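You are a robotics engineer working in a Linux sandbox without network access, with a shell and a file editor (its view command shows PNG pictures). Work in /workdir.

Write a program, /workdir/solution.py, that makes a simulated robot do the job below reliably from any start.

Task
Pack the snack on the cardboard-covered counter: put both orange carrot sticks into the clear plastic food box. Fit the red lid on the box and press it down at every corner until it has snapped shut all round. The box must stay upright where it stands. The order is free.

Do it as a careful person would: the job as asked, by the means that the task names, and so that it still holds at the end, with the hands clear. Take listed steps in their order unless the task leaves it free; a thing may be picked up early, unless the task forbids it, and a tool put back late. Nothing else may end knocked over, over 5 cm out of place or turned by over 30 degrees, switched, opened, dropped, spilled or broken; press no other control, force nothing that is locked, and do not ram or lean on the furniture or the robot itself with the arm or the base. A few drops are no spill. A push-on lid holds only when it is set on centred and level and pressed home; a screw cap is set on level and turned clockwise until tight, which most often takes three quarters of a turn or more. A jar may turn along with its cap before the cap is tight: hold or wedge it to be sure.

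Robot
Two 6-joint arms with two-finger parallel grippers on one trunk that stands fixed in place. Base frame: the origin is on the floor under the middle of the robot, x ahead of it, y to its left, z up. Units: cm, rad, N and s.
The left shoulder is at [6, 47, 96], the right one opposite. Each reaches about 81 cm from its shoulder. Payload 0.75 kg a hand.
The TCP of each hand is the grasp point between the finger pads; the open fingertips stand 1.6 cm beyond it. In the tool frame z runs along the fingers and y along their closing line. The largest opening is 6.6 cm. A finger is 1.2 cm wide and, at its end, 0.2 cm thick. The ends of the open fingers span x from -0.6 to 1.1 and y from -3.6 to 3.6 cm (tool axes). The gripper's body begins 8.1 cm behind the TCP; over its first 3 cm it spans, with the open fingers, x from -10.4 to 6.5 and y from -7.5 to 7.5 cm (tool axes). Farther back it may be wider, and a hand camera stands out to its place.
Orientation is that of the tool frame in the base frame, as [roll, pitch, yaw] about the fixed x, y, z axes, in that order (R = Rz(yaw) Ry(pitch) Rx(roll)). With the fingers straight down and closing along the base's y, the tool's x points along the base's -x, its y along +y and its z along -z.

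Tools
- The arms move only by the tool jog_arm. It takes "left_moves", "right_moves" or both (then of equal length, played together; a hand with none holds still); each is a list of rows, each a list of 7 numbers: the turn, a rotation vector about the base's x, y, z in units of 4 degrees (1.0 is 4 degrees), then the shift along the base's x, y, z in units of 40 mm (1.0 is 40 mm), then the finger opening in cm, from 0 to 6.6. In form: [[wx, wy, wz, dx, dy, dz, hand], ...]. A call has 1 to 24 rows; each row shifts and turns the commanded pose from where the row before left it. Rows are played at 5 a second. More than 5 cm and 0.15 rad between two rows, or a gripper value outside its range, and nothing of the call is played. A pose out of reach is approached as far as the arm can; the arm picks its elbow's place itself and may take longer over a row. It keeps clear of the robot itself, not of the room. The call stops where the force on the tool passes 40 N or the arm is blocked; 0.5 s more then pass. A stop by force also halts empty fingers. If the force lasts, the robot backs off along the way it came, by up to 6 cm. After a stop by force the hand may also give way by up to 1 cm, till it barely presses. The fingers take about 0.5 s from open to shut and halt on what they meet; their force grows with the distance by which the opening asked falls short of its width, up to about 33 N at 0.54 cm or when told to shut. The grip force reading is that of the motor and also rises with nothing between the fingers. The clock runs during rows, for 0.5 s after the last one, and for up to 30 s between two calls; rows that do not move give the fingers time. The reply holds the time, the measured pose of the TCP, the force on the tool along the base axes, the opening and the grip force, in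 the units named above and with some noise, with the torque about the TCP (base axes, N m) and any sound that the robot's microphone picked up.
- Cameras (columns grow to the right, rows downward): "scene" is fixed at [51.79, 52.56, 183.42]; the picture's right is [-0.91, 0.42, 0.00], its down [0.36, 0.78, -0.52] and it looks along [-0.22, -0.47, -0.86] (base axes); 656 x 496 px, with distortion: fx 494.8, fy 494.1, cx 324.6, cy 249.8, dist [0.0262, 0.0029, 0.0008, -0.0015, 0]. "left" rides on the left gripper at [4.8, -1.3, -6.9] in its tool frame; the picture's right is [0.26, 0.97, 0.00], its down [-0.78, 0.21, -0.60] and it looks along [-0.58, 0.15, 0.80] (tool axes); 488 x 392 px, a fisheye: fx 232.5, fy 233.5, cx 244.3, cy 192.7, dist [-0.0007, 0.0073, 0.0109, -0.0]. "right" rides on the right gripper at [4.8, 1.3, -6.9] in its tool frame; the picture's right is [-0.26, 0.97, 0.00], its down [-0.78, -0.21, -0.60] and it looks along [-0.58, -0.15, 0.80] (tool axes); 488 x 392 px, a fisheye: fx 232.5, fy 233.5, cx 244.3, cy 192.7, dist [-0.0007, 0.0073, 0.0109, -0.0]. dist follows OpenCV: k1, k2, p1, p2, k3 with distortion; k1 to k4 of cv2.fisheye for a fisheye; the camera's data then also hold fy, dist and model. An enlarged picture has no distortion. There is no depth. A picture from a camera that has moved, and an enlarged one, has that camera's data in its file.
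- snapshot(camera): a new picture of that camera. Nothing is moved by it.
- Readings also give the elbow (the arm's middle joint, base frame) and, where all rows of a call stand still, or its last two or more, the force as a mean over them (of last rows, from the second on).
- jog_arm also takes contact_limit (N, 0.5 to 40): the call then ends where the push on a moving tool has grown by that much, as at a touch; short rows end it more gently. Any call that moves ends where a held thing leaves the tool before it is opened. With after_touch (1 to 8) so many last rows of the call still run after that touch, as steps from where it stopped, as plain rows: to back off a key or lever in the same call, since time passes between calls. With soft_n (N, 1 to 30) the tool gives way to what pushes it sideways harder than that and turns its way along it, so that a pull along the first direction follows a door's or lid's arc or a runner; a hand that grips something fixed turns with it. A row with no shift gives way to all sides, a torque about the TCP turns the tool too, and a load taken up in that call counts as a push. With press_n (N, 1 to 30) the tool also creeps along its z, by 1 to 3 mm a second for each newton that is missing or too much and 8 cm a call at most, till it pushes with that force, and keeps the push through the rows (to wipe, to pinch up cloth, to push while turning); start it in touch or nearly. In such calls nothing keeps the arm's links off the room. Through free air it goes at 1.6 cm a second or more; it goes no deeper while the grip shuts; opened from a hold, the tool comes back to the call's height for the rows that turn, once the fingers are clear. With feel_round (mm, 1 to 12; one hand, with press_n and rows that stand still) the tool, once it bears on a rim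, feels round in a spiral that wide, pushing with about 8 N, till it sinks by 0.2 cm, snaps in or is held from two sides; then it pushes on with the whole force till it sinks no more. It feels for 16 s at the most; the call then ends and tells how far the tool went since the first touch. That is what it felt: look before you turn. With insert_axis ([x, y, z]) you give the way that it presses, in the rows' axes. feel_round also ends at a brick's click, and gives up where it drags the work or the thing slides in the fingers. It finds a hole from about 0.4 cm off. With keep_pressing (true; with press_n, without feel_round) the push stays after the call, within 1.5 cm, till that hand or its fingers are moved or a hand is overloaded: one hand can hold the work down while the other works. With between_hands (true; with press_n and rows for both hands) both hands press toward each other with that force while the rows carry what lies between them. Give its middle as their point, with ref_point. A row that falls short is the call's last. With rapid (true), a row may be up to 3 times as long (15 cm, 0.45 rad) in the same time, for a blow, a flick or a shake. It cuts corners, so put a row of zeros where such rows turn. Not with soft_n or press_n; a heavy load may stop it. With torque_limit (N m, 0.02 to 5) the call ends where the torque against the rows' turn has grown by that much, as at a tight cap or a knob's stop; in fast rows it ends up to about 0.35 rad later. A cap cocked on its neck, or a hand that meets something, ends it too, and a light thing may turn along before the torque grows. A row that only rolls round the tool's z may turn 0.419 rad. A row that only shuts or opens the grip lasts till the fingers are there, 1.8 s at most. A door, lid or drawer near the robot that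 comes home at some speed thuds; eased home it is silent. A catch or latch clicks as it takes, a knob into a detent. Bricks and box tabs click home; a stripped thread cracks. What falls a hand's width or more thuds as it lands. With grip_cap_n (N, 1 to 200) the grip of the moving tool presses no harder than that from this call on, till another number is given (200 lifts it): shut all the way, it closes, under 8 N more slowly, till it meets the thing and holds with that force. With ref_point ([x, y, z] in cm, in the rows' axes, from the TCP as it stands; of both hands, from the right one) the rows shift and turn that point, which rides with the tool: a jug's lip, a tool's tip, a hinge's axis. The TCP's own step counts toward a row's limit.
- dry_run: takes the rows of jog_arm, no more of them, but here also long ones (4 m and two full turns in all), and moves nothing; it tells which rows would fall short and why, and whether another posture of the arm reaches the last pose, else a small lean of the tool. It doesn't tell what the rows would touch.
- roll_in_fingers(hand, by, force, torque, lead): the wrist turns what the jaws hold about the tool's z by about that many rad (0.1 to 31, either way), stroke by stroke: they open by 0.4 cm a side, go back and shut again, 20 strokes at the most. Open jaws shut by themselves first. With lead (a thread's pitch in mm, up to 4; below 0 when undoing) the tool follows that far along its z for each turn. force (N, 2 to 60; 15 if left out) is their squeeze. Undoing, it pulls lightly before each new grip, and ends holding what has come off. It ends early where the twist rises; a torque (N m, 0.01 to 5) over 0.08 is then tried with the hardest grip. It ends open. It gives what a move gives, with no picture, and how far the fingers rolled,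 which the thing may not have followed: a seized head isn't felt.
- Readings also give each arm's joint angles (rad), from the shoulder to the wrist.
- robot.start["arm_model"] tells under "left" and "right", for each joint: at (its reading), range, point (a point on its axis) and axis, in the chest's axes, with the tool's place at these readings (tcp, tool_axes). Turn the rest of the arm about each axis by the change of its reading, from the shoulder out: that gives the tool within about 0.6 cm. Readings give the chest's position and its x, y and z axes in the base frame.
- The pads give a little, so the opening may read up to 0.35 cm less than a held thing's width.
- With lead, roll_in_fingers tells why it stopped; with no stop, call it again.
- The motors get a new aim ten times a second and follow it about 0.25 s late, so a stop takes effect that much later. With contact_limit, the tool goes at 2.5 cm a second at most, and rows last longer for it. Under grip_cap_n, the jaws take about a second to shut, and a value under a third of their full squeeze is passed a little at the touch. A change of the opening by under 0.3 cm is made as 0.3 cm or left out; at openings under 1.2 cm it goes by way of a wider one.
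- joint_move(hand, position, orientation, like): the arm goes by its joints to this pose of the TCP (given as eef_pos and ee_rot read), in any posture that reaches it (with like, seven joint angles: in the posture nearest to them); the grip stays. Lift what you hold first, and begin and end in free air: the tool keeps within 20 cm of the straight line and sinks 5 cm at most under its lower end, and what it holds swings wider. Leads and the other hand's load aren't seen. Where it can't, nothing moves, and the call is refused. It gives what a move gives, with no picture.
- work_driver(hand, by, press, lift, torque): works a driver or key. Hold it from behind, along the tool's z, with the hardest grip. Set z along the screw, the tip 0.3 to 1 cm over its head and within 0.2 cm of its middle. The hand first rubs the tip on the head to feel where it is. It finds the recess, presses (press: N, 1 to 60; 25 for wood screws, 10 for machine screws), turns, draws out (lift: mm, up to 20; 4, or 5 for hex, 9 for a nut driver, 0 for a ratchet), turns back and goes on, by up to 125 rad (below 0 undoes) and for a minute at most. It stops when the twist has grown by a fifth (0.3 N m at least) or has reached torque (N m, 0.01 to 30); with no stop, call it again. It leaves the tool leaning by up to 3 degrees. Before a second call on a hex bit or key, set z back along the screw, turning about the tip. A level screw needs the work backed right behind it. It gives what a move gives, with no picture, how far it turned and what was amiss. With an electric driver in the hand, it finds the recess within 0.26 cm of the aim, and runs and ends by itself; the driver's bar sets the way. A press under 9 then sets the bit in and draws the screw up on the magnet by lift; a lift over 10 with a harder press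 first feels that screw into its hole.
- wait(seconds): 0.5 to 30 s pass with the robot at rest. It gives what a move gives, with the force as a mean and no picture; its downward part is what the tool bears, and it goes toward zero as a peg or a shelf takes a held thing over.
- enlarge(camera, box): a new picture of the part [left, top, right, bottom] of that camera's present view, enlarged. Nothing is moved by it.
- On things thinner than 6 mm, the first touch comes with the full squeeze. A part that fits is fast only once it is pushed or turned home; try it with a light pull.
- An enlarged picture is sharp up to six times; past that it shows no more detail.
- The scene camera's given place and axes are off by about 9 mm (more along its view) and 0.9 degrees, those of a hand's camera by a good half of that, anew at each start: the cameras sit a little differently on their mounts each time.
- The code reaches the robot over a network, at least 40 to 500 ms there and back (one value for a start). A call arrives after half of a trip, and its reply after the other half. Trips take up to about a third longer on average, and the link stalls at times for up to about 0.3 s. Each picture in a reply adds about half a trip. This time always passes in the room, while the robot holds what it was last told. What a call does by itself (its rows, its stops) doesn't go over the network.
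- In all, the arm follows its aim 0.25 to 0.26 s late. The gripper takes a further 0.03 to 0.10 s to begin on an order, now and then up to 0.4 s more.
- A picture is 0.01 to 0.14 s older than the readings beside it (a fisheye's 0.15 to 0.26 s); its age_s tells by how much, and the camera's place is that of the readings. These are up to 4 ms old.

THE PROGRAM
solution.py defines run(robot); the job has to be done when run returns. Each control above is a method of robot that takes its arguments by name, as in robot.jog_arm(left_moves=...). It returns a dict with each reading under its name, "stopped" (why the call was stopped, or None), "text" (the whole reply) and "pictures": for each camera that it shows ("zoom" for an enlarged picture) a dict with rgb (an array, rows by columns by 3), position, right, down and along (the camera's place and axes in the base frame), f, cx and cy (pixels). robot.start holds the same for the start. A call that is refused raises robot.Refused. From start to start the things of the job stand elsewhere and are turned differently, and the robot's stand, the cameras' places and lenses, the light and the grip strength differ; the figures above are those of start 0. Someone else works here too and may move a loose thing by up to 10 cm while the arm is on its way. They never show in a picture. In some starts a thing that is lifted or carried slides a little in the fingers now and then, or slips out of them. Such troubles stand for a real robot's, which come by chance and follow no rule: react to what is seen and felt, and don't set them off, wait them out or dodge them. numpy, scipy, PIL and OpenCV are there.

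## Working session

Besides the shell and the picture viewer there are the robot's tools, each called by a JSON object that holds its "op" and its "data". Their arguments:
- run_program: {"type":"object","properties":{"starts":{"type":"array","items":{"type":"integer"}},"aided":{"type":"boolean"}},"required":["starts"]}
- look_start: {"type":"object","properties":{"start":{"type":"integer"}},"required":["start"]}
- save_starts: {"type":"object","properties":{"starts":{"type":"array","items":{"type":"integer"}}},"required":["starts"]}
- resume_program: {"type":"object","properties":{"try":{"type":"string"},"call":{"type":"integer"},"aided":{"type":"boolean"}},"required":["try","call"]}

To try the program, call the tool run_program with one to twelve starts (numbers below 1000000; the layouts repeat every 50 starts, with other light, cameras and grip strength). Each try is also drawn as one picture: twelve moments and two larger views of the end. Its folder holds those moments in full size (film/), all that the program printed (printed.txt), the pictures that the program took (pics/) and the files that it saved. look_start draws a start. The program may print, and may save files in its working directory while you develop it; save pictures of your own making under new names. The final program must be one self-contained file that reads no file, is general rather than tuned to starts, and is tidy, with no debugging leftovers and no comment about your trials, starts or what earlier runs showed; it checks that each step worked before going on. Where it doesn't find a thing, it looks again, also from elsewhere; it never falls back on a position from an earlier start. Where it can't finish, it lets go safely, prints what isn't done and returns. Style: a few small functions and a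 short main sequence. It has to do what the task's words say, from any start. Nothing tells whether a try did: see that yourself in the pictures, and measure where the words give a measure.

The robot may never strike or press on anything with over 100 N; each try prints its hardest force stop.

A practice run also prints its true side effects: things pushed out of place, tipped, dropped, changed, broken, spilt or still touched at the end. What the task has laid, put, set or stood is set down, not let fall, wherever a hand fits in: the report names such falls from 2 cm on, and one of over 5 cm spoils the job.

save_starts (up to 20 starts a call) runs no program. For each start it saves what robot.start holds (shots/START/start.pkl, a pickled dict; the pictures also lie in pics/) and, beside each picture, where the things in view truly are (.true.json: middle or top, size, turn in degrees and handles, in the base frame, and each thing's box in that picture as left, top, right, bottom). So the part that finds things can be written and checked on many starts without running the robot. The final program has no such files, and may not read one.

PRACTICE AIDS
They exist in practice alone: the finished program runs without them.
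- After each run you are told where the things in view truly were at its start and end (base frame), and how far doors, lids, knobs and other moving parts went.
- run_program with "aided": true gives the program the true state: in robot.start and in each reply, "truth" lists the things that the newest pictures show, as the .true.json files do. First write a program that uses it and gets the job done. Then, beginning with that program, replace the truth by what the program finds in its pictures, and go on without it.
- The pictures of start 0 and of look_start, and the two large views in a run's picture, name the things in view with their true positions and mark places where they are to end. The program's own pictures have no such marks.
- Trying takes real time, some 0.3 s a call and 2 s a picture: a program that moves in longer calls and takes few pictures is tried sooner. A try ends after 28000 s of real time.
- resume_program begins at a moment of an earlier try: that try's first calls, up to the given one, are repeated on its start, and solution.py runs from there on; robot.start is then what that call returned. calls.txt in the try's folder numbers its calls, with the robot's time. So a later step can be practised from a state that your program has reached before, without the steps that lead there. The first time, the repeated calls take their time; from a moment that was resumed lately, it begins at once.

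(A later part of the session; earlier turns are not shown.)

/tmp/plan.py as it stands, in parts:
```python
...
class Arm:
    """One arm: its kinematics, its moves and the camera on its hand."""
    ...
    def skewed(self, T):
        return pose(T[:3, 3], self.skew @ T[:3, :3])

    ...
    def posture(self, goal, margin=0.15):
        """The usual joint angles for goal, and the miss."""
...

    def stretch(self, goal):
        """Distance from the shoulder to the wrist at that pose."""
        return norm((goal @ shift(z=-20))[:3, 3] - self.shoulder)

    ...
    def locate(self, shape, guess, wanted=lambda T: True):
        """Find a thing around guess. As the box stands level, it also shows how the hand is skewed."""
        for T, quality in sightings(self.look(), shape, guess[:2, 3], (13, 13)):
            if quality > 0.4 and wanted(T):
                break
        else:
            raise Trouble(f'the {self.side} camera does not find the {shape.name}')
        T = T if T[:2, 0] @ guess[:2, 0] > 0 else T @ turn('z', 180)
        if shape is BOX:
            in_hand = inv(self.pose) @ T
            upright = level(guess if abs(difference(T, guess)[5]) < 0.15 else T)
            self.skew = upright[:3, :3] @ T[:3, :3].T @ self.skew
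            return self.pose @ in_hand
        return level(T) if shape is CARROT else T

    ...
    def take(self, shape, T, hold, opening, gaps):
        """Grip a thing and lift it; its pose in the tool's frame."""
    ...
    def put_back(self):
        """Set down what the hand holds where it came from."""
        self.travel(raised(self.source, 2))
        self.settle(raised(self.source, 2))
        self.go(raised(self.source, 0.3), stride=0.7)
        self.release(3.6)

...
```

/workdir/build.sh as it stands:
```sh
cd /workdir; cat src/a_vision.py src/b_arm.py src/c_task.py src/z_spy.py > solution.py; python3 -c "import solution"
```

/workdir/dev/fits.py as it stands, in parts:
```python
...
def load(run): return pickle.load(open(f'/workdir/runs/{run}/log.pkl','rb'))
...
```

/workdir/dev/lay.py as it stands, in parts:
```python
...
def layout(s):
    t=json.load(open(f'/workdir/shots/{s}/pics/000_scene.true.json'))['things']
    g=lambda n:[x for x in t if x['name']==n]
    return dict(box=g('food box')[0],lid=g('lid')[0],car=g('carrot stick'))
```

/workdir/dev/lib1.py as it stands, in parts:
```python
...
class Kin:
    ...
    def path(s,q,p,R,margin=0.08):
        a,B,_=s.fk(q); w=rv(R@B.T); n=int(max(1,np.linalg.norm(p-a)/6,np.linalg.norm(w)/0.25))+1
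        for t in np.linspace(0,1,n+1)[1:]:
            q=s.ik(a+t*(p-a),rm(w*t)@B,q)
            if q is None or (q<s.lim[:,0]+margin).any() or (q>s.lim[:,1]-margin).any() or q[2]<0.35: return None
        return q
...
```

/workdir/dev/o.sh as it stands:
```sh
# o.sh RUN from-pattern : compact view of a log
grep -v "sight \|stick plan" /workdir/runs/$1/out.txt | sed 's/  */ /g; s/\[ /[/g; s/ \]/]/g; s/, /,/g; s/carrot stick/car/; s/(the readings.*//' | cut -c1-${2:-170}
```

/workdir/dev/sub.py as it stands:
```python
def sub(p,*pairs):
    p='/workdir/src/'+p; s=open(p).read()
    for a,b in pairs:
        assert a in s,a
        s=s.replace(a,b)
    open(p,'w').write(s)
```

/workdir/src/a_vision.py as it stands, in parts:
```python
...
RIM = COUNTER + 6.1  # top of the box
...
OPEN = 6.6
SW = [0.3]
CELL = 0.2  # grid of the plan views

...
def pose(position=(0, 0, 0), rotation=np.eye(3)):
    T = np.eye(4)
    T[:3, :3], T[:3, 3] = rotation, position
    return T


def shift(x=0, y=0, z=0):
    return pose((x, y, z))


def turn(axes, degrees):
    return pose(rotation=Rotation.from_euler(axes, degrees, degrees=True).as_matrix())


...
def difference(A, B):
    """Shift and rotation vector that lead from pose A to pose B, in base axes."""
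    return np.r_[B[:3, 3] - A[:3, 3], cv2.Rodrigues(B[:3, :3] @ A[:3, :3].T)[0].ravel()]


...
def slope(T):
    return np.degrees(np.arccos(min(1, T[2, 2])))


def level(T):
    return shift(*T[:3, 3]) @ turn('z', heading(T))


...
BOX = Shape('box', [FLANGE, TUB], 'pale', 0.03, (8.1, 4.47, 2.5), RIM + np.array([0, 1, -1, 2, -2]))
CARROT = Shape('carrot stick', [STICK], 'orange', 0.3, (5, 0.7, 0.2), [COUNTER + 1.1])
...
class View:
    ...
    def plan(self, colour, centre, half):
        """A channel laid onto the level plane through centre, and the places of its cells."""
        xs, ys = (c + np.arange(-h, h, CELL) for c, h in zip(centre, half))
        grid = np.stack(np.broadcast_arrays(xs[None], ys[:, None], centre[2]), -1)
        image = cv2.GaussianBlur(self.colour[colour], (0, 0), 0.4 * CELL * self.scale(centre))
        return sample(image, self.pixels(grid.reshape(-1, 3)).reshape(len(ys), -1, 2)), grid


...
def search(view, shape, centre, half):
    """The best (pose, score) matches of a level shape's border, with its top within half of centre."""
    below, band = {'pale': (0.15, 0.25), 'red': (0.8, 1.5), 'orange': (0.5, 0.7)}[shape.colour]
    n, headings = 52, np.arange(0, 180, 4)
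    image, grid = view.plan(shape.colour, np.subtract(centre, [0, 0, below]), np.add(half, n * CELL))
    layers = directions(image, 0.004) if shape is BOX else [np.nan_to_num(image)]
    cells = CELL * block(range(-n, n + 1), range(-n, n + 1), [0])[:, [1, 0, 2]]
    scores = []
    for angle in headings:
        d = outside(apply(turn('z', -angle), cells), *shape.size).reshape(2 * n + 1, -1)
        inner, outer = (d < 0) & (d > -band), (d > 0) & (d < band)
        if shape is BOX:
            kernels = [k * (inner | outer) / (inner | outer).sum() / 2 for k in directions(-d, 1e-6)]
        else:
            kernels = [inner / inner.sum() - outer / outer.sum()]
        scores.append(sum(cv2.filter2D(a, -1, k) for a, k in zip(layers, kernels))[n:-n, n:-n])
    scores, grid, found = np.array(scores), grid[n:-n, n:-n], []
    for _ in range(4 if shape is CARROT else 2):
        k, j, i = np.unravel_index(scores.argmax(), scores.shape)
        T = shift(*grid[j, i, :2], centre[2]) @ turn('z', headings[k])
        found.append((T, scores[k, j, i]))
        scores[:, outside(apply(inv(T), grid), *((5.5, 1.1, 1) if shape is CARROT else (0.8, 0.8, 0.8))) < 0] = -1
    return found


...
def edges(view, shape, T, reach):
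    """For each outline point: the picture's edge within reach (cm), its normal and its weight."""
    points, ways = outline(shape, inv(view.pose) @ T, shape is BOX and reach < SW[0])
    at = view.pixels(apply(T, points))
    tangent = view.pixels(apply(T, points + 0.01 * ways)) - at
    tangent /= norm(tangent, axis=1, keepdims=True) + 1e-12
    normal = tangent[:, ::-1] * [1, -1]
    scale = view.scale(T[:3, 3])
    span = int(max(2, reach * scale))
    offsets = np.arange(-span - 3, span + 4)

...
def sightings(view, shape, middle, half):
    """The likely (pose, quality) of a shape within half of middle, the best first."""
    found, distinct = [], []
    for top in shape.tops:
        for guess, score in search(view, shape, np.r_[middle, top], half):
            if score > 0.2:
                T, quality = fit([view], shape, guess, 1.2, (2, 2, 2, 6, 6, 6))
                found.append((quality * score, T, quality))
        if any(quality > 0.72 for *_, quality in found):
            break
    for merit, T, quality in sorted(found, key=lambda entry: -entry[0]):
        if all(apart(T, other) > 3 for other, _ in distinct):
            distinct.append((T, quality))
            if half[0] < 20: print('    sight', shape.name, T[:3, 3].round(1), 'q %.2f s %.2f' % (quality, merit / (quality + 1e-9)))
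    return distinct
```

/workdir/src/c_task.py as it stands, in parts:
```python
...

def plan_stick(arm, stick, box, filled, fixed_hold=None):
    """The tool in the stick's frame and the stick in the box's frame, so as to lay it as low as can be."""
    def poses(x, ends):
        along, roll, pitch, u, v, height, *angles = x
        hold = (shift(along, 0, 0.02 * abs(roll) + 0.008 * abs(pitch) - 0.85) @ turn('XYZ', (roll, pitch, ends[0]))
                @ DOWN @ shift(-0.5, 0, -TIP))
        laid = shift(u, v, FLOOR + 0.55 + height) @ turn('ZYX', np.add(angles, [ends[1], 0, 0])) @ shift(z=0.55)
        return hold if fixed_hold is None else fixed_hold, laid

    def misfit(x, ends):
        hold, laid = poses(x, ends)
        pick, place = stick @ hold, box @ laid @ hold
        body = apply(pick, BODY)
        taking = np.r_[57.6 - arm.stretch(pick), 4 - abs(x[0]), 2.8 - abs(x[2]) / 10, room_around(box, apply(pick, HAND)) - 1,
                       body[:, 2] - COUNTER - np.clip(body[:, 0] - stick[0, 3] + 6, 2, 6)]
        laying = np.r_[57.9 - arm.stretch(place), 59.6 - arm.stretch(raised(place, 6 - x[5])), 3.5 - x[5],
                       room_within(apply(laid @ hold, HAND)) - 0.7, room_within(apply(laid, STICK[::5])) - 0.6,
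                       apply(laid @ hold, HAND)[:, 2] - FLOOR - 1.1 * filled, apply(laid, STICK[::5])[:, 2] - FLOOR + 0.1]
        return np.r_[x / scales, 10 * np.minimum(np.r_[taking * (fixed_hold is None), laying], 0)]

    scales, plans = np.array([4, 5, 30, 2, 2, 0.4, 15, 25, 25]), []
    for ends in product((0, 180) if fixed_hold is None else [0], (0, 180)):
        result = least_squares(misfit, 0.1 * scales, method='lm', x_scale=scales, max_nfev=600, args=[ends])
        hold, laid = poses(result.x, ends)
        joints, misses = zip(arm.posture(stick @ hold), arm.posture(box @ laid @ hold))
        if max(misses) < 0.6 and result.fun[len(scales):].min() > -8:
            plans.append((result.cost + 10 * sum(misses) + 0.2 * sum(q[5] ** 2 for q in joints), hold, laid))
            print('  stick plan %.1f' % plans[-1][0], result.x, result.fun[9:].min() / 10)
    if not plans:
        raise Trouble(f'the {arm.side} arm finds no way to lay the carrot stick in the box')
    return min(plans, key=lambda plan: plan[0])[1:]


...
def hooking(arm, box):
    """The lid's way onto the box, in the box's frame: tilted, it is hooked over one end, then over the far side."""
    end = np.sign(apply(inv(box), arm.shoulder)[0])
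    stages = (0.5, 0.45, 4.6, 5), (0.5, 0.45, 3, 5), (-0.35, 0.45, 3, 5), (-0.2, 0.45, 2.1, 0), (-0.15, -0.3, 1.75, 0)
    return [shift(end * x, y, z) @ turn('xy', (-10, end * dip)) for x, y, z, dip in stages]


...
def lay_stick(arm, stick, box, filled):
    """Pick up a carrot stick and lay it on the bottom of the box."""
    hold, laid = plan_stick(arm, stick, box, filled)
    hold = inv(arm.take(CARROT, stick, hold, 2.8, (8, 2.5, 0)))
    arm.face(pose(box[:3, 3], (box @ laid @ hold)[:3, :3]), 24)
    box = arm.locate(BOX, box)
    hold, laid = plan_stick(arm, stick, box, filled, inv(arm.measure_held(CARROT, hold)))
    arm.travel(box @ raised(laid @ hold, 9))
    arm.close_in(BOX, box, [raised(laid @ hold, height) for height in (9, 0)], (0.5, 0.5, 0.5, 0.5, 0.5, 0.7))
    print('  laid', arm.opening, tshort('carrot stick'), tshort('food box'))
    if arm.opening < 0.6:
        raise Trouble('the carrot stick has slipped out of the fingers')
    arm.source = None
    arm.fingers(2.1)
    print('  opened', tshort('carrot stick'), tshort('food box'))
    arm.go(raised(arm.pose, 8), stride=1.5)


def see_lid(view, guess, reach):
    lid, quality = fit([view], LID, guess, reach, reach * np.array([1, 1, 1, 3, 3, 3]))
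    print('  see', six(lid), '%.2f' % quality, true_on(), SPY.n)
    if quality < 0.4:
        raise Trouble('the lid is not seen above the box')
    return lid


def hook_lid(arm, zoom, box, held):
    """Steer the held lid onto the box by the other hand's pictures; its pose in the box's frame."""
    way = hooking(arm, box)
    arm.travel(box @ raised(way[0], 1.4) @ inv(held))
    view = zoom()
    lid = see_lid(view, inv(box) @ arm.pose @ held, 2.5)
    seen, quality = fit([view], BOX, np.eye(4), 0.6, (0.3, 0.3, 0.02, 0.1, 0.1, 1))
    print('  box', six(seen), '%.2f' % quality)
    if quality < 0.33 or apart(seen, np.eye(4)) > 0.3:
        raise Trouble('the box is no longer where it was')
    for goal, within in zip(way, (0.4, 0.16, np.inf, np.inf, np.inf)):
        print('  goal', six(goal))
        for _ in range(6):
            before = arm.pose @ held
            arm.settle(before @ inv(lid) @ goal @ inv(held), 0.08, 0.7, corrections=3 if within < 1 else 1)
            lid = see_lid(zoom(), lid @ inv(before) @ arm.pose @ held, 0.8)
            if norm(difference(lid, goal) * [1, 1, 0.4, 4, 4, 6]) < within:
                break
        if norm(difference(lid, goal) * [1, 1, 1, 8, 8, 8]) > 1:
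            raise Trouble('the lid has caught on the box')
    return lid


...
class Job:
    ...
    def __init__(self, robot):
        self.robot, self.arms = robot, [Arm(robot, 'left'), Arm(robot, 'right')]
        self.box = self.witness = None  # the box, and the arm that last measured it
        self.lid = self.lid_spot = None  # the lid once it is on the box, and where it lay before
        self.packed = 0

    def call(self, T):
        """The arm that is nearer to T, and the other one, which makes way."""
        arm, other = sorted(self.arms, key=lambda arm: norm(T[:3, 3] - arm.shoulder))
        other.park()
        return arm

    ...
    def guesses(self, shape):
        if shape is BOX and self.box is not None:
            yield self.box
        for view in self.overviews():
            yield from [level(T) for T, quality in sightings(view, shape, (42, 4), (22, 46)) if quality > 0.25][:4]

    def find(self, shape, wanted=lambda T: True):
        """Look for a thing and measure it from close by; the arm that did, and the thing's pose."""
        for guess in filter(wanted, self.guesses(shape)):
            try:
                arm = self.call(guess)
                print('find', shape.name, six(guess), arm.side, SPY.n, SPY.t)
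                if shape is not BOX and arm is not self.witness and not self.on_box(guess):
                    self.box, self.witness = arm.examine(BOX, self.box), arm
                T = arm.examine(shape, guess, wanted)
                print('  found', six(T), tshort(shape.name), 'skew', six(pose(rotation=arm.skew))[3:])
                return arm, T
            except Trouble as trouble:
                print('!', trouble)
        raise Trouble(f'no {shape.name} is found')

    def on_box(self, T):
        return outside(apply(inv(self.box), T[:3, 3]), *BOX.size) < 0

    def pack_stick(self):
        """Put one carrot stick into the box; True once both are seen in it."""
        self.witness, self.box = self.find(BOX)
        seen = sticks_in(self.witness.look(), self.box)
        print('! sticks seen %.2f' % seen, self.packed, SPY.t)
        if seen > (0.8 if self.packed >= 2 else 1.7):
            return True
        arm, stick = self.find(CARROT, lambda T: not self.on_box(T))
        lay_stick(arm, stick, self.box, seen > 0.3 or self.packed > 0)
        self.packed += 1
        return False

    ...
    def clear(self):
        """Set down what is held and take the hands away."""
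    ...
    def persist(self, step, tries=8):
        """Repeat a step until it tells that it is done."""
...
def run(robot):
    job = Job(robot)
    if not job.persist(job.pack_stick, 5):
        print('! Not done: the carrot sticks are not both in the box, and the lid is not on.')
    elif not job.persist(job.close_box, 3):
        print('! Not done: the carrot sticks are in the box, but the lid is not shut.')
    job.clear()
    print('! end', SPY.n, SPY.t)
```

```bash
cd /workdir/dev; python3 - <<'EOF'
from sub import sub
sub('a_vision.py',
('SW = [0.3]\n',''),('reach < SW[0]','reach < 0.25'),
('''        if any(quality > 0.72 for *_, quality in found):
            break
''',''))
sub('b_arm.py',
('''        """Find a thing around guess. As the box stands level, it also shows how the hand is skewed."""
''','''        """Find a thing around guess. Box and lid stand level on the counter, so they show how the hand is skewed."""
'''),
('''        if shape is BOX:
            in_hand = inv(self.pose) @ T
            upright = level(guess if abs(difference(T, guess)[5]) < 0.15 else T)
            self.skew = upright[:3, :3] @ T[:3, :3].T @ self.skew
            return self.pose @ in_hand
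        return level(T) if shape is CARROT else T
''','''        if shape is CARROT:
            return level(T)
        in_hand, skew = inv(self.pose) @ T, level(T)[:3, :3] @ T[:3, :3].T @ self.skew
        if slope(skew) < 9 and (shape is BOX or T[2, 3] < RIM - 1.5):
            self.skew = skew
        return self.pose @ in_hand
'''))
sub('c_task.py',
('''stages = (0.5, 0.45, 4.6, 5), (0.5, 0.45, 3, 5), (-0.35, 0.45, 3, 5), (-0.2, 0.45, 2.1, 0), (-0.15, -0.3, 1.75, 0)''',
 '''stages = (0.6, 0.8, 4.6, 5), (0.6, 0.8, 3, 5), (-0.1, 0.8, 3, 5), (-0.5, 0.8, 1.9, 0), (-0.45, -0.3, 1.75, 0)'''),
('(0.4, 0.16, np.inf, np.inf, np.inf)','(0.4, 0.22, np.inf, np.inf, np.inf)'),
('''* [1, 1, 1, 8, 8, 8]) > 1:''','''* [0.5, 0.5, 1, 8, 15, 10]) > 0.9:'''),
('''def plan_stick(arm, stick, box, filled, fixed_hold=None):
    """The tool in the stick's frame and the stick in the box's frame, so as to lay it as low as can be."""
''','''def plan_stick(arm, stick, box, goal, filled, fixed_hold=None):
    """The tool in the stick's frame and the stick in the frame of a box at goal, so as to lay it as low as can be."""
'''),
('pick, place = stick @ hold, box @ laid @ hold','pick, place = stick @ hold, goal @ laid @ hold'),
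('arm.posture(box @ laid @ hold))','arm.posture(goal @ laid @ hold))'),
('plan_stick(arm, stick, box, filled)','plan_stick(arm, stick, box, box, filled)'),
('plan_stick(arm, stick, box, filled, inv(','plan_stick(arm, stick, box, box, filled, inv('),
('''def see_lid(''','''def pass_stick(arm, stick, box):
    """Set a carrot stick down beside the box, where the other arm reaches it; its new pose."""
    x, y, _ = arm.shoulder - box[:3, 3]
    spot = shift(*box[:2, 3], stick[2, 3] + 4.85) @ turn('z', np.degrees(np.arctan2(y, x)) + 90) @ shift(y=-13.5)
    hold, laid = plan_stick(arm, stick, box, spot, False)
    arm.source = spot @ laid @ inv(arm.take(CARROT, stick, hold, 2.8, (8, 2.5, 0)))
    arm.put_back()
    return level(spot @ laid)


def see_lid('''),
('''        self.lid = self.lid_spot = None  # the lid once it is on the box, and where it lay before
''','''        self.lid = self.lid_spot = None  # the lid once it is on the box, and where it lay before
        self.stick = None  # the carrot stick whose turn it is
'''),
('''    def call(self, T):
        """The arm that is nearer to T, and the other one, which makes way."""
        arm, other = sorted(self.arms, key=lambda arm: norm(T[:3, 3] - arm.shoulder))
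''','''    def call(self, *places):
        """The arm that best reaches all places; the other one makes way."""
        arm, other = sorted(self.arms, key=lambda arm: max(map(arm.distance, places)))
'''),
('''        if shape is BOX and self.box is not None:
            yield self.box
''','''        known = self.box if shape is BOX else self.stick if shape is CARROT else None
        if known is not None:
            yield known
'''),
('''                arm = self.call(guess)
''','''                arm = self.call(guess, self.box) if shape is CARROT else self.call(guess)
'''),
('''        arm, stick = self.find(CARROT, lambda T: not self.on_box(T))
        lay_stick(arm, stick, self.box, seen > 0.3 or self.packed > 0)
        self.packed += 1
''','''        arm, self.stick = self.find(CARROT, lambda T: not self.on_box(T))
        if arm.distance(self.box) > 66.5:
            self.stick = pass_stick(arm, self.stick, self.box)
        else:
            lay_stick(arm, self.stick, self.box, seen > 0.3 or self.packed > 0)
            self.stick, self.packed = None, self.packed + 1
'''),
('job.persist(job.pack_stick, 5)','job.persist(job.pack_stick, 8)'),
)
sub('b_arm.py',
('''    def stretch(self, goal):''','''    def distance(self, T):
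        return norm(T[:2, 3] - self.shoulder[:2])

    def stretch(self, goal):'''))
EOF
cd ..; cat > dev/t27.py <<'EOF'
import sys,pickle,time; sys.path[:0]=['/tmp','/workdir/dev']
from plan import *; from lay import layout
import plan
np.set_printoptions(precision=1,suppress=True,linewidth=220)
class R: start=pickle.load(open('/workdir/shots/0/start.pkl','rb'))
L,Rr=Arm(R,'left'),Arm(R,'right')
def tp(t,top): return shift(*t['centre'][:2],top)@turn('z',t['yaw'])
out=[]
plan.print=lambda *a: out.append(a)
def best(): o=min(out,key=lambda o:float(o[0].split()[-1])); out.clear(); return o[0][-5:],o[1]
for s in (2,13,27):
    l=layout(s); box=tp(l['box'],RIM)
    for k,c in enumerate(l['car']):
        stick=tp(c,92.6); x,y,_=L.shoulder-box[:3,3]
        spot=shift(*box[:2,3],stick[2,3]+4.85)@turn('z',np.degrees(np.arctan2(y,x))+90)@shift(y=-13.5)
        h,laid=plan_stick(L,stick,box,spot,False); T=level(spot@laid); print(s,*best(),T[:3,3],L.distance(T).round(),Rr.distance(T).round())
        plan_stick(Rr,T,box,box,k); print('   ',*best())
EOF
cat src/a_vision.py src/b_arm.py src/c_task.py > /tmp/plan.py; python3 dev/t27.py
```

```text
2 n 0.7 [0.  0.1 0.4 0.  0.2 0.  0.9 0.2 2.2] [39.2  2.3 92.6] 56.0 59.0
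    n 0.3 [ 0.6 -0.3 12.1  0.   0.4  0.  -1.1 -0.2 -4.4]
2 n 0.5 [0.  0.1 0.4 0.  0.2 0.  0.9 0.2 2.2] [39.2  2.3 92.6] 56.0 59.0
    n 1.0 [ 3.   0.7  6.8 -0.   0.   0.4 -0.  -6.6 -0.7]
13 n 0.8 [-0.1  0.3  6.3 -0.   0.6  0.   1.7  1.5  6.7] [39.9  0.8 92.6] 57.0 59.0
    n 0.4 [ 0.8 -0.3  9.3 -0.   0.2  0.  -0.7 -1.7 -1.7]
13 n 0.7 [ 0.1 -0.3 -6.3 -0.   0.6  0.   1.7 -1.5 -6.6] [39.9  0.8 92.6] 57.0 59.0
    n 1.2 [-3.   0.7 -6.8 -0.  -0.   0.4  0.   6.6 -0.7]
27 n 0.6 [-0.2 -0.1 -9.4  0.   0.   0.   3.3 -1.2 -1.6] [39.5  6.6 92.6] 52.0 63.0
    n 1.3 [ -3.2  -0.6 -18.5   0.1   0.2   0.4  -2.4   6.5   0.5]
27 n 0.7 [0. 0. 0. 0. 0. 0. 0. 0. 0.] [39.4  6.7 92.6] 52.0 63.0
    n 1.3 [ 2.9  0.8 20.5 -0.1  0.1  0.4 -0.5 -6.8 -0.5]
```

```bash
cd /workdir/dev; python3 - <<'EOF'
from sub import sub
sub('c_task.py',
('''    def call(self, *places):
        """The arm that best reaches all places; the other one makes way."""
        arm, other = sorted(self.arms, key=lambda arm: max(map(arm.distance, places)))
''','''    def call(self, T, *goals):
        """The arm that best reaches T, and the goals too if it can; the other one makes way."""
        arm, other = sorted(self.arms, key=lambda arm: max([arm.distance(T) + 4, *map(arm.distance, goals)]))
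'''))
EOF
cd ..; sh build.sh; for s in 2 20; do python3 dev/fake.py $s | tail -4; done
```

```text
! the right arm finds no way to lay the carrot stick in the box 196 191.7999999999983
! Not done: the carrot sticks are not both in the box, and the lid is not on.
! end 198 196.79999999999808
 13.237306833267212
! sticks seen 1.00 1 53.20000000000015
! sticks seen 2.00 2 85.40000000000046
! end 201 195.8999999999983
 5.706736087799072
```

{"op": "run_program", "data": {"starts": [2,20,13,22,1,8], "aided": true}}

```text
start 2: the program ran to its end; ended at 530 s after 325 calls; force stops 0; side effects: none; picture: runs/019_start2/film.png
truly, at the start (base frame, cm): carrot stick middle [47.3, 23.0, 92.0], turned -162.0 degrees; food box middle [47.1, -8.4, 94.5], turned 79.0 degrees; carrot stick middle [32.9, 23.6, 92.0], turned 142.0 degrees; lid middle [36.0, -27.0, 93.3], turned -90.0 degrees; battery pack middle [56.9, 1.0, 94.1], turned -90.0 degrees; outer right hinge screw middle [59.7, 13.6, 94.6], slid to 0.0 (shut 0.0, open 1.2); inner right hinge screw middle [59.7, 18.4, 94.6], slid to 0.0 (shut 0.0, open 1.2); right door hinge middle [61.8, 16.0, 93.8], slid to -0.0 (shut 0.0, open 0.8)
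truly, at the end (base frame, cm): carrot stick middle [46.4, -7.6, 92.4], turned 80.0 degrees; food box middle [45.6, -8.0, 94.5], turned 77.0 degrees; carrot stick middle [44.9, -7.9, 92.5], turned 81.0 degrees; countertop sample middle [43.0, -68.5, 94.5], turned -90.0 degrees; countertop sample middle [43.0, -68.6, 92.5], turned -92.0 degrees
truly, parts that move: outer right hinge screw slides from 0 (shut) to 12 (open) mm: 0 at the start, 0 to 0 on the way, 0 at the end; inner right hinge screw slides from 0 (shut) to 12 (open) mm: 0 at the start, 0 to 0 on the way, 0 at the end; right door hinge slides from 0 (shut) to 8 (open) mm: -0 at the start, -0 to -0 on the way, -0 at the end; cordless driver trigger slides from 0 (shut) to 8 (open) mm: -0 at the start, -0 to -0 on the way, -0 at the end; driver bit turns from 0 (shut) to 360 (open) degrees: -0 at the start, -0 to -0 on the way, -0 at the end; inner left hinge screw slides from 0 (shut) to 12 (open) mm: 0 at the start, 0 to 0 on the way, 0 at the end; left door hinge slides from 0 (shut) to 8 (open) mm: -0 at the start, -0 to -0 on the way, -0 at the end; outer left hinge screw slides from 0 (shut) to 12 (open) mm: 0 at the start, 0 to 0 on the way, 0 at the end
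! sticks seen 0.00 0 34.2
! sticks seen 0.00 0 111.6
! sticks seen 0.78 1 174.7
! sticks seen 0.87 1 247.9
! sticks seen 1.85 2 309.9
! the lid is not held properly 202 352.9
! the right arm was stopped: stopped in row 1 (right hand): the held thing left the tool; the commanded pose is now the measured one
! end 325 530.0

start 20: the program ran to its end; ended at 356 s after 221 calls; force stops 0; side effects: none; picture: runs/019_start20/film.png
truly, at the start (base frame, cm): carrot stick middle [46.9, 25.9, 92.0], turned -146.0 degrees; food box middle [45.3, 4.3, 94.5], turned -123.0 degrees; carrot stick middle [37.6, 23.6, 92.0], turned -72.0 degrees; lid middle [36.0, -22.0, 93.3], turned -90.0 degrees; battery pack middle [56.9, 6.0, 94.1], turned -90.0 degrees; outer right hinge screw middle [59.7, 18.6, 94.6], slid to 0.0 (shut 0.0, open 1.2); inner right hinge screw middle [59.7, 23.4, 94.6], slid to 0.0 (shut 0.0, open 1.2); right door hinge middle [61.8, 21.0, 93.8], slid to -0.0 (shut 0.0, open 0.8)
truly, at the end (base frame, cm): carrot stick middle [45.2, 4.0, 92.4], turned -124.0 degrees; food box middle [44.8, 5.2, 94.5], turned -121.0 degrees; carrot stick middle [43.9, 4.7, 92.4], turned 57.0 degrees; countertop sample middle [43.0, -63.5, 94.5], turned -90.0 degrees; countertop sample middle [43.0, -63.6, 92.5], turned -92.0 degrees; countertop sample middle [43.1, -76.1, 94.5], turned -90.0 degrees; countertop sample middle [43.1, -76.2, 92.5], turned -87.0 degrees
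truly, parts that move: outer right hinge screw slides from 0 (shut) to 12 (open) mm: 0 at the start, 0 to 0 on the way, 0 at the end; inner right hinge screw slides from 0 (shut) to 12 (open) mm: 0 at the start, 0 to 0 on the way, 0 at the end; right door hinge slides from 0 (shut) to 8 (open) mm: -0 at the start, -0 to -0 on the way, -0 at the end; cordless driver trigger slides from 0 (shut) to 8 (open) mm: -0 at the start, -0 to -0 on the way, -0 at the end; driver bit turns from 0 (shut) to 360 (open) degrees: -0 at the start, -0 to -0 on the way, -0 at the end; driver direction switch turns from 0 (shut) to 50 (open) degrees: 0 at the start, 0 to 0 on the way, 0 at the end; left door hinge slides from 0 (shut) to 8 (open) mm: -0 at the start, -0 to -0 on the way, -0 at the end; outer left hinge screw slides from 0 (shut) to 12 (open) mm: 0 at the start, 0 to 0 on the way, 0 at the end
! sticks seen 0.00 0 35.6
! sticks seen 1.04 1 113.1
! sticks seen 2.00 2 193.8
! end 221 356.4

start 13: the program ran to its end; ended at 642 s after 355 calls; force stops 0; side effects: none; picture: runs/019_start13/film.png
truly, at the start (base frame, cm): carrot stick middle [45.1, 15.4, 92.0], turned 32.0 degrees; food box middle [47.5, -9.7, 94.5], turned -20.0 degrees; carrot stick middle [44.2, 24.9, 92.0], turned 99.0 degrees; lid middle [41.0, -27.0, 93.3], turned -90.0 degrees; battery pack middle [61.9, 1.0, 94.1], turned -90.0 degrees; outer right hinge screw middle [64.7, 13.6, 94.6], slid to 0.0 (shut 0.0, open 1.2); inner right hinge screw middle [64.7, 18.4, 94.6], slid to 0.0 (shut 0.0, open 1.2)
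truly, at the end (base frame, cm): carrot stick middle [50.4, -9.2, 93.5], turned 150.0 degrees; food box middle [50.3, -9.0, 94.5], turned -29.0 degrees; carrot stick middle [51.2, -9.8, 92.4], turned -29.0 degrees; countertop sample middle [48.0, -68.5, 94.5], turned -90.0 degrees; countertop sample middle [47.9, -68.6, 92.5], turned -93.0 degrees
truly, parts that move: outer right hinge screw slides from 0 (shut) to 12 (open) mm: 0 at the start, 0 to 0 on the way, 0 at the end; inner right hinge screw slides from 0 (shut) to 12 (open) mm: 0 at the start, 0 to 0 on the way, 0 at the end; cordless driver trigger slides from 0 (shut) to 8 (open) mm: -0 at the start, -0 to -0 on the way, -0 at the end; driver bit turns from 0 (shut) to 360 (open) degrees: -0 at the start, -0 to -0 on the way, -0 at the end; right door hinge slides from 0 (shut) to 8 (open) mm: -0 at the start, -0 to -0 on the way, -0 at the end; driver direction switch turns from 0 (shut) to 50 (open) degrees: 0 at the start, 0 to 0 on the way, 0 at the end; left door hinge slides from 0 (shut) to 8 (open) mm: -0 at the start, -0 to -0 on the way, -0 at the end; outer left hinge screw slides from 0 (shut) to 12 (open) mm: 0 at the start, 0 to 0 on the way, 0 at the end
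! sticks seen 0.00 0 35.9
! sticks seen 0.00 0 113.3
! sticks seen 0.81 1 188.4
! sticks seen 0.85 1 272.4
! sticks seen 1.29 2 348.1
! the box is no longer where it was 218 420.9
! end 355 642.3

start 22: the program ran to its end; ended at 898 s after 431 calls; force stops 0; side effects: none; picture: runs/019_start22/film.png
truly, at the start (base frame, cm): carrot stick middle [54.7, 32.1, 92.0], turned 29.0 degrees; food box middle [43.9, -2.2, 94.5], turned 45.0 degrees; carrot stick middle [51.0, 10.6, 92.0], turned -20.0 degrees; lid middle [41.0, -22.0, 93.3], turned -90.0 degrees; battery pack middle [61.9, 6.0, 94.1], turned -90.0 degrees; outer right hinge screw middle [64.7, 18.6, 94.6], slid to 0.0 (shut 0.0, open 1.2); inner right hinge screw middle [64.7, 23.4, 94.6], slid to 0.0 (shut 0.0, open 1.2); right door hinge middle [66.8, 21.0, 93.8], slid to -0.0 (shut 0.0, open 0.8)
truly, at the end (base frame, cm): carrot stick middle [43.7, -4.3, 92.4], turned 44.0 degrees; food box middle [43.0, -2.2, 94.5], turned 46.0 degrees; carrot stick middle [51.2, 12.4, 92.0], turned -24.0 degrees; countertop sample middle [48.0, -63.5, 94.5], turned -90.0 degrees; lid middle [41.0, -22.0, 93.3], turned -90.0 degrees; countertop sample middle [47.9, -63.6, 92.5], turned -93.0 degrees
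truly, parts that move: outer right hinge screw slides from 0 (shut) to 12 (open) mm: 0 at the start, 0 to 0 on the way, 0 at the end; inner right hinge screw slides from 0 (shut) to 12 (open) mm: 0 at the start, 0 to 0 on the way, 0 at the end; right door hinge slides from 0 (shut) to 8 (open) mm: -0 at the start, -0 to -0 on the way, -0 at the end; cordless driver trigger slides from 0 (shut) to 8 (open) mm: -0 at the start, -0 to -0 on the way, -0 at the end; driver bit turns from 0 (shut) to 360 (open) degrees: -0 at the start, -0 to -0 on the way, -0 at the end; left door hinge slides from 0 (shut) to 8 (open) mm: -0 at the start, -0 to -0 on the way, -0 at the end; driver direction switch turns from 0 (shut) to 50 (open) degrees: 0 at the start, 0 to 0 on the way, 0 at the end; inner left hinge screw slides from 0 (shut) to 12 (open) mm: 0 at the start, 0 to 0 on the way, 0 at the end
! sticks seen 0.00 0 36.9
! sticks seen 0.70 1 152.8
! the box is no longer where it was 101 226.7
! sticks seen 0.67 1 262.0
! the box is no longer where it was 154 340.6
! sticks seen 0.68 1 372.3
! the box is no longer where it was 206 444.3
! sticks seen 0.67 1 477.9
! the box is no longer where it was 261 553.4
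! sticks seen 0.69 1 586.8
! the box is no longer where it was 312 657.5
! sticks seen 0.67 1 696.4
! the box is no longer where it was 366 765.5
! sticks seen 0.67 1 802.6
! the box is no longer where it was 419 872.8
! Not done: the carrot sticks are not both in the box, and the lid is not on.
! end 431 898.2

start 1: the program ran to its end; ended at 794 s after 360 calls; force stops 0; side effects: none; picture: runs/019_start1/film.png
truly, at the start (base frame, cm): carrot stick middle [46.5, 24.6, 92.0], turned -7.0 degrees; food box middle [41.2, -4.4, 94.5], turned -169.0 degrees; carrot stick middle [39.8, 17.6, 92.0], turned 127.0 degrees; lid middle [36.0, -27.0, 93.3], turned -90.0 degrees; battery pack middle [56.9, 1.0, 94.1], turned -90.0 degrees; outer right hinge screw middle [59.7, 13.6, 94.6], slid to 0.0 (shut 0.0, open 1.2); inner right hinge screw middle [59.7, 18.4, 94.6], slid to 0.0 (shut 0.0, open 1.2); right door hinge middle [61.8, 16.0, 93.8], slid to -0.0 (shut 0.0, open 0.8)
truly, at the end (base frame, cm): carrot stick middle [43.0, -5.0, 93.5], turned -5.0 degrees; food box middle [44.7, -3.6, 94.5], turned 177.0 degrees; carrot stick middle [44.2, -5.3, 92.4], turned -10.0 degrees; lid middle [36.1, -27.1, 93.3], turned -90.0 degrees; countertop sample middle [43.0, -68.5, 94.5], turned -90.0 degrees; countertop sample middle [42.9, -68.6, 92.5], turned -93.0 degrees
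truly, parts that move: outer right hinge screw slides from 0 (shut) to 12 (open) mm: 0 at the start, 0 to 0 on the way, 0 at the end; inner right hinge screw slides from 0 (shut) to 12 (open) mm: 0 at the start, 0 to 0 on the way, 0 at the end; right door hinge slides from 0 (shut) to 8 (open) mm: -0 at the start, -0 to -0 on the way, -0 at the end; cordless driver trigger slides from 0 (shut) to 8 (open) mm: -0 at the start, -0 to -0 on the way, -0 at the end; driver bit turns from 0 (shut) to 360 (open) degrees: -0 at the start, -0 to -0 on the way, -0 at the end; driver direction switch turns from 0 (shut) to 50 (open) degrees: 0 at the start, 0 to 0 on the way, 0 at the end; left door hinge slides from 0 (shut) to 8 (open) mm: -0 at the start, -0 to -0 on the way, -0 at the end; inner left hinge screw slides from 0 (shut) to 12 (open) mm: 0 at the start, 0 to 0 on the way, 0 at the end
! sticks seen 0.00 0 36.6
! the box is no longer where it was 47 109.2
! sticks seen 0.00 0 142.3
! the box is no longer where it was 97 207.3
! sticks seen 0.00 0 237.9
! sticks seen 0.85 1 338.6
! sticks seen 1.21 2 441.1
! the box is no longer where it was 246 509.2
! the box is no longer where it was 296 630.9
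! the box is no longer where it was 345 749.7
! Not done: the carrot sticks are in the box, but the lid is not shut.
! end 360 794.2

start 8: the program ran to its end; ended at 630 s after 301 calls; force stops 0; side effects: none; picture: runs/019_start8/film.png
truly, at the start (base frame, cm): carrot stick middle [43.1, 30.5, 92.0], turned -96.0 degrees; food box middle [37.7, 1.9, 94.5], turned -136.0 degrees; carrot stick middle [26.9, 31.1, 92.0], turned 132.0 degrees; countertop sample middle [38.0, -58.5, 94.5], turned -90.0 degrees; countertop sample middle [38.0, -58.6, 92.5], turned -92.0 degrees; battery pack middle [51.9, 11.0, 94.1], turned -90.0 degrees; countertop sample middle [38.1, -71.1, 94.5], turned -90.0 degrees; outer right hinge screw middle [54.7, 23.6, 94.6], slid to 0.0 (shut 0.0, open 1.2); countertop sample middle [38.1, -71.2, 92.5], turned -87.0 degrees; inner right hinge screw middle [54.7, 28.4, 94.6], slid to 0.0 (shut 0.0, open 1.2); right door hinge middle [56.8, 26.0, 93.8], slid to -0.0 (shut 0.0, open 0.8); lid middle [31.0, -17.0, 93.3], turned -90.0 degrees; quartz offcut middle [62.0, -49.0, 92.5], turned -87.0 degrees; cordless driver trigger middle [63.1, 8.2, 94.1], slid to -0.0 (shut 0.0, open 0.8); countertop sample middle [38.1, -83.3, 94.5], turned -92.0 degrees; cordless driver middle [62.2, 9.3, 94.1], turned -90.0 degrees
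truly, at the end (base frame, cm): food box middle [38.9, 2.4, 94.5], turned -133.0 degrees; carrot stick middle [39.6, 1.7, 92.4], turned 47.0 degrees; countertop sample middle [38.0, -58.5, 94.5], turned -90.0 degrees; countertop sample middle [38.0, -58.6, 92.5], turned -92.0 degrees; countertop sample middle [38.1, -71.1, 94.5], turned -90.0 degrees; countertop sample middle [38.1, -71.2, 92.5], turned -87.0 degrees; inner right hinge screw middle [54.7, 28.4, 94.6], slid to 0.0 (shut 0.0, open 1.2)
truly, parts that move: outer right hinge screw slides from 0 (shut) to 12 (open) mm: 0 at the start, 0 to 0 on the way, 0 at the end; inner right hinge screw slides from 0 (shut) to 12 (open) mm: 0 at the start, 0 to 0 on the way, 0 at the end; right door hinge slides from 0 (shut) to 8 (open) mm: -0 at the start, -0 to -0 on the way, -0 at the end; cordless driver trigger slides from 0 (shut) to 8 (open) mm: -0 at the start, -0 to -0 on the way, -0 at the end; left door hinge slides from 0 (shut) to 8 (open) mm: -0 at the start, -0 to -0 on the way, -0 at the end; driver bit turns from 0 (shut) to 360 (open) degrees: -0 at the start, -0 to -0 on the way, -0 at the end; driver direction switch turns from 0 (shut) to 50 (open) degrees: 0 at the start, 0 to 0 on the way, 0 at the end; inner left hinge screw slides from 0 (shut) to 12 (open) mm: 0 at the start, 0 to 0 on the way, 0 at the end
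! sticks seen 0.00 0 37.6
! sticks seen 0.94 1 129.0
! the left arm finds no way to lay the carrot stick in the box 78 180.0
! sticks seen 0.90 1 218.5
! the left camera does not find the box 117 258.8
! sticks seen 0.96 1 304.5
! sticks seen 1.94 2 389.7
! end 301 630.2
```

```bash
cd /workdir/dev; sh o.sh 019_start22 | sed -n '1,31p' | cut -c1-150; echo; sh o.sh 019_start1 | grep -v "close car\|gripped\|held car" | sed -n '1,52p'| cut -c1-150
```

```text
find box [45.18 -0.15 98.59 0. 0. 44.32] right 3 6.2
 found [44.01 -2.37 97.47 0. 0. 42.79] [(43.9,-2.2,94.5,45.0,0)] skew [-1.35 -0.64 0.]
! sticks seen 0.00 0 36.9
find car [55.6 33.1 91.54 0. 0. 28.75] left 10 41.0
 found [54.36 32.18 92.6 0. 0. 27.67] [(54.7,32.1,92.0,29.0,0),(51.0,10.6,92.0,-20.0,0)] skew [-2.33 -0.31 -0.02]
 close car [54.89 32.28 92.72 0.27 -0.1 27.66] 0.53 [(54.7,32.1,92.0,29.0,0),(51.0,10.6,92.0,-20.0,0)]
 close car [55.02 32.22 92.71 0.3 -0.23 27.24] 0.47 [(54.7,32.1,92.0,29.0,0),(51.0,10.6,92.0,-20.0,0)]
 gripped 1.1 [(54.8,32.0,92.2,29.0,1),(51.0,10.6,92.0,-20.0,0)]
 held car [0.02 -0.13 -0.01 0.37 -0.1 0.33] 0.59 1.1 [(55.1,31.9,96.5,29.0,1),(51.0,10.6,92.0,-20.0,0)]
 held car [-0.04 0.02 -0.03 0.09 -0.34 -0.47] 0.65 1.1 [(50.1,11.7,106.0,44.0,25),(51.0,10.6,92.0,-20.0,0)]
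 close box [43.01 -3.08 95.67 0.09 0.07 43.41] 0.41 [(43.9,-2.2,94.5,45.0,0)]
 laid 1.1 [(44.2,-4.4,92.6,46.0,20),(51.0,10.6,92.0,-20.0,0)] [(43.9,-2.4,94.5,47.0,0)]
 opened [(44.2,-4.3,92.4,46.0,0),(51.0,10.6,92.0,-20.0,0)] [(43.5,-2.2,94.5,49.0,0)]
find box [44.13 -1.76 97.17 0. 0. 44.38] right 57 139.1
 found [43.26 -2.43 97.46 0. 0. 43.95] [(43.0,-2.2,94.5,46.0,0)] skew [-1.63 -0.91 0.01]
! sticks seen 0.70 1 152.8
find car [52.29 12.33 93.58 0. 0. 160.59] left 64 156.7
 found [50.86 10.82 92.29 0. 0. 159.35] [(43.7,-4.3,92.4,44.0,0),(51.0,10.6,92.0,-20.0,0)] skew [-2.55 -0.11 -0.02]
 close car [51.27 10.82 92.07 -0.24 0.05 159.17] 0.67 [(43.7,-4.3,92.4,44.0,0),(51.0,10.6,92.0,-20.0,0)]
 close car [51.16 10.91 92.32 -0.03 -0.14 158.95] 0.65 [(43.7,-4.3,92.4,44.0,0),(51.0,10.6,92.0,-20.0,0)]
 gripped 1.1 [(43.7,-4.3,92.4,44.0,0),(51.0,10.5,92.1,-20.0,0)]
 held car [0.12 -0.07 0.12 0.83 -0.86 -0.3] 0.61 1.1 [(43.7,-4.3,92.4,44.0,0),(51.1,10.4,96.0,-20.0,0)]
 held car [0.24 -0.1 0.03 0.68 0.06 -0.03] 0.53 1.1 [(43.7,-4.3,92.4,44.0,0),(49.7,12.6,105.8,-130.0,19)]
 close box [43.21 -2.3 96.78 0.13 -0.07 44.22] 0.26 [(43.0,-2.2,94.5,46.0,0)]
! the box is no longer where it was 101 226.7
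find box [43.23 -1.77 97.25 0. 0. 45.91] right 110 248.3
 found [43.21 -2.42 97.44 0. 0. 43.92] [(43.0,-2.2,94.5,46.0,0)] skew [-1.4 -0.73 0.]
! sticks seen 0.67 1 262.0
find car [50.86 10.82 92.29 0. 0. 159.35] left 116 265.9
 found [51.06 10.99 91.85 0. 0. 158.88] [(43.7,-4.3,92.4,44.0,0),(50.9,10.8,92.0,-21.0,0)] skew [-2.3 -0.49 -0.02]
 close car [51.43 10.98 91.84 -0.2 -0.28 158.53] 0.63 [(43.7,-4.3,92.4,44.0,0),(50.9,10.8,92.0,-21.0,0)]

find box [40.9 -4.04 98.32 0. 0. 12.16] right 3 6.5
 found [41.13 -5.09 97.32 0. 0. 10.9] [(41.2,-4.4,94.5,-169.0,0)] skew [-1.84 -2. 0.06]
! sticks seen 0.00 0 36.6
find car [39.05 17.61 92.56 0. 0. 128.15] left 10 40.5
 found [40.4 17.45 91.86 0. 0. 127.8] [(46.5,24.6,92.0,-7.0,0),(39.8,17.6,92.0,127.0,0)] skew [1.47 -0.07 -0.01]
 close box [46.34 -10.23 93.25 16.16 -5.06 8.39] 0.09 [(41.2,-4.4,94.5,-169.0,0)]
! the box is no longer where it was 47 109.2
find box [41.37 -4.55 97.79 -0. 0. 11.79] right 57 128.5
 found [41.28 -4.93 97.49 0. 0. 11.13] [(41.2,-4.4,94.5,-169.0,0)] skew [-1.3 -2.48 0.04]
! sticks seen 0.00 0 142.3
find car [40.4 17.45 91.86 0. 0. 127.8] left 63 145.9
 found [40.37 17.5 91.86 0. 0. 127.99] [(46.5,24.6,92.0,-7.0,0),(39.8,17.7,92.0,127.0,0)] skew [1.49 -0.11 -0.01]
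 close box [35.57 4.35 94.75 -9.23 -0.08 88.11] 0.20 [(41.2,-4.4,94.5,-169.0,0)]
! the box is no longer where it was 97 207.3
find box [41.38 -4.55 97.75 0. 0. 11.76] right 106 224.7
 found [41.3 -4.92 97.5 0. 0. 11.14] [(41.2,-4.4,94.5,-169.0,0)] skew [-1.23 -2.48 0.04]
! sticks seen 0.00 0 237.9
find car [40.37 17.5 91.86 0. 0. 127.99] left 112 241.6
 found [40.31 17.52 91.9 0. 0. 127.94] [(46.5,24.6,92.0,-7.0,0),(39.8,17.7,92.0,127.0,0)] skew [1.42 -0.02 -0.01]
 close box [40.89 -5.13 97.8 -0.12 0.19 12.1] 0.53 [(41.2,-4.4,94.5,-169.0,0)]
 laid 1.08 [(46.5,24.6,92.0,-7.0,0),(41.2,-6.2,92.7,8.0,15)] [(41.0,-4.7,94.5,-167.0,0)]
 opened [(46.5,24.6,92.0,-7.0,0),(41.2,-6.1,92.4,8.0,0)] [(41.0,-4.5,94.5,-167.0,0)]
find box [41.35 -4.53 97.8 0. 0. 11.79] right 157 326.1
 found [41.06 -4.88 97.54 0. 0. 12.39] [(40.9,-4.5,94.5,-167.0,0)] skew [-0.98 -2.58 0.03]
! sticks seen 0.85 1 338.6
find car [46. 24.55 93.18 0. 0. 173.14] left 164 342.2
 found [47.1 24.78 92.19 0. 0. 174.14] [(46.5,24.6,92.0,-7.0,0),(41.1,-6.1,92.4,7.0,0)] skew [1.62 -0.04 -0.02]
 close box [40.66 -5.07 97.86 -0.03 -0.13 12.99] 0.55 [(40.9,-4.5,94.5,-167.0,0)]
 laid 1.08 [(39.7,-6.2,93.8,11.0,18),(41.0,-6.2,92.4,6.0,0)] [(40.9,-4.5,94.5,-167.0,0)]
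 opened [(39.7,-6.2,93.5,10.0,0),(40.9,-6.1,92.4,6.0,0)] [(40.9,-4.4,94.5,-168.0,0)]
find box [41.08 -4.58 97.77 0. 0. 12.97] right 208 428.2
 found [40.96 -4.78 97.54 -0. 0. 11.77] [(40.9,-4.3,94.5,-168.0,0)] skew [-1.06 -2.51 0.03]
! sticks seen 1.21 2 441.1
find lid [35.14 -27.49 93.61 0. 0. 90.87] right 215 444.7
 found [35.45 -27.25 94.15 0. 0. 89.14] [(36.0,-27.0,93.3,-90.0,0)] skew [-1.33 -0.47 0.04]
 lid plan 0 0 0 [180,0]
 close lid [36.04 -27.98 93.74 -0.15 -0.82 -91.62] 0.73 [(36.0,-27.0,93.3,-90.0,0)]
 close lid [36.08 -27.91 93.81 -0.1 -0.64 -91.81] 0.66 [(36.0,-27.0,93.3,-90.0,0)]
 close lid [36.08 -27.87 93.86 -0.16 -0.53 -91.79] 0.67 [(36.0,-27.0,93.3,-90.0,0)]
 held lid [0.03 -0.02 0.05 -0.76 0.35 -0.25] 0.59 1.93 [(36.2,-27.0,97.3,-90.0,0)]
 see [-0.51 -0.25 4.82 -12.39 -4.42 -0.11] 0.82 true [1.9 -0.1 5.2] 6 tilt 11 246
 box [1.29 -0. -0. 0.02 -0.03 -4.08] 0.48
! the box is no longer where it was 246 509.2
find lid [35.15 -27.55 93.66 0. 0. 90.53] right 262 553.8
 found [35.64 -27.24 94.21 0. 0. 88.87] [(36.0,-27.1,93.3,-90.0,0)] skew [-1.16 -1.05 0.04]
 lid plan 0 0 0 [180,0]
 close lid [36.06 -27.99 93.85 0.38 -0.7 -92.02] 0.72 [(36.0,-27.1,93.3,-90.0,0)]
 close lid [36.06 -27.95 93.91 0.35 -0.33 -92.] 0.67 [(36.0,-27.1,93.3,-90.0,0)]
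 close lid [36.03 -27.92 93.92 0.18 -0.14 -91.96] 0.64 [(36.0,-27.1,93.3,-90.0,0)]
 held lid [0.03 0.11 0. 0.15 -0.99 -1.11] 0.58 1.93 [(36.1,-27.0,97.3,-91.0,0)]
 see [-0.78 -0.38 4.61 -12.35 -3.33 0.84] 0.78 true [2.2 0.16 5.] 6 tilt 11 296
 box [1.24 -0.11 0. -0.02 -0.04 -1.86] 0.44
```

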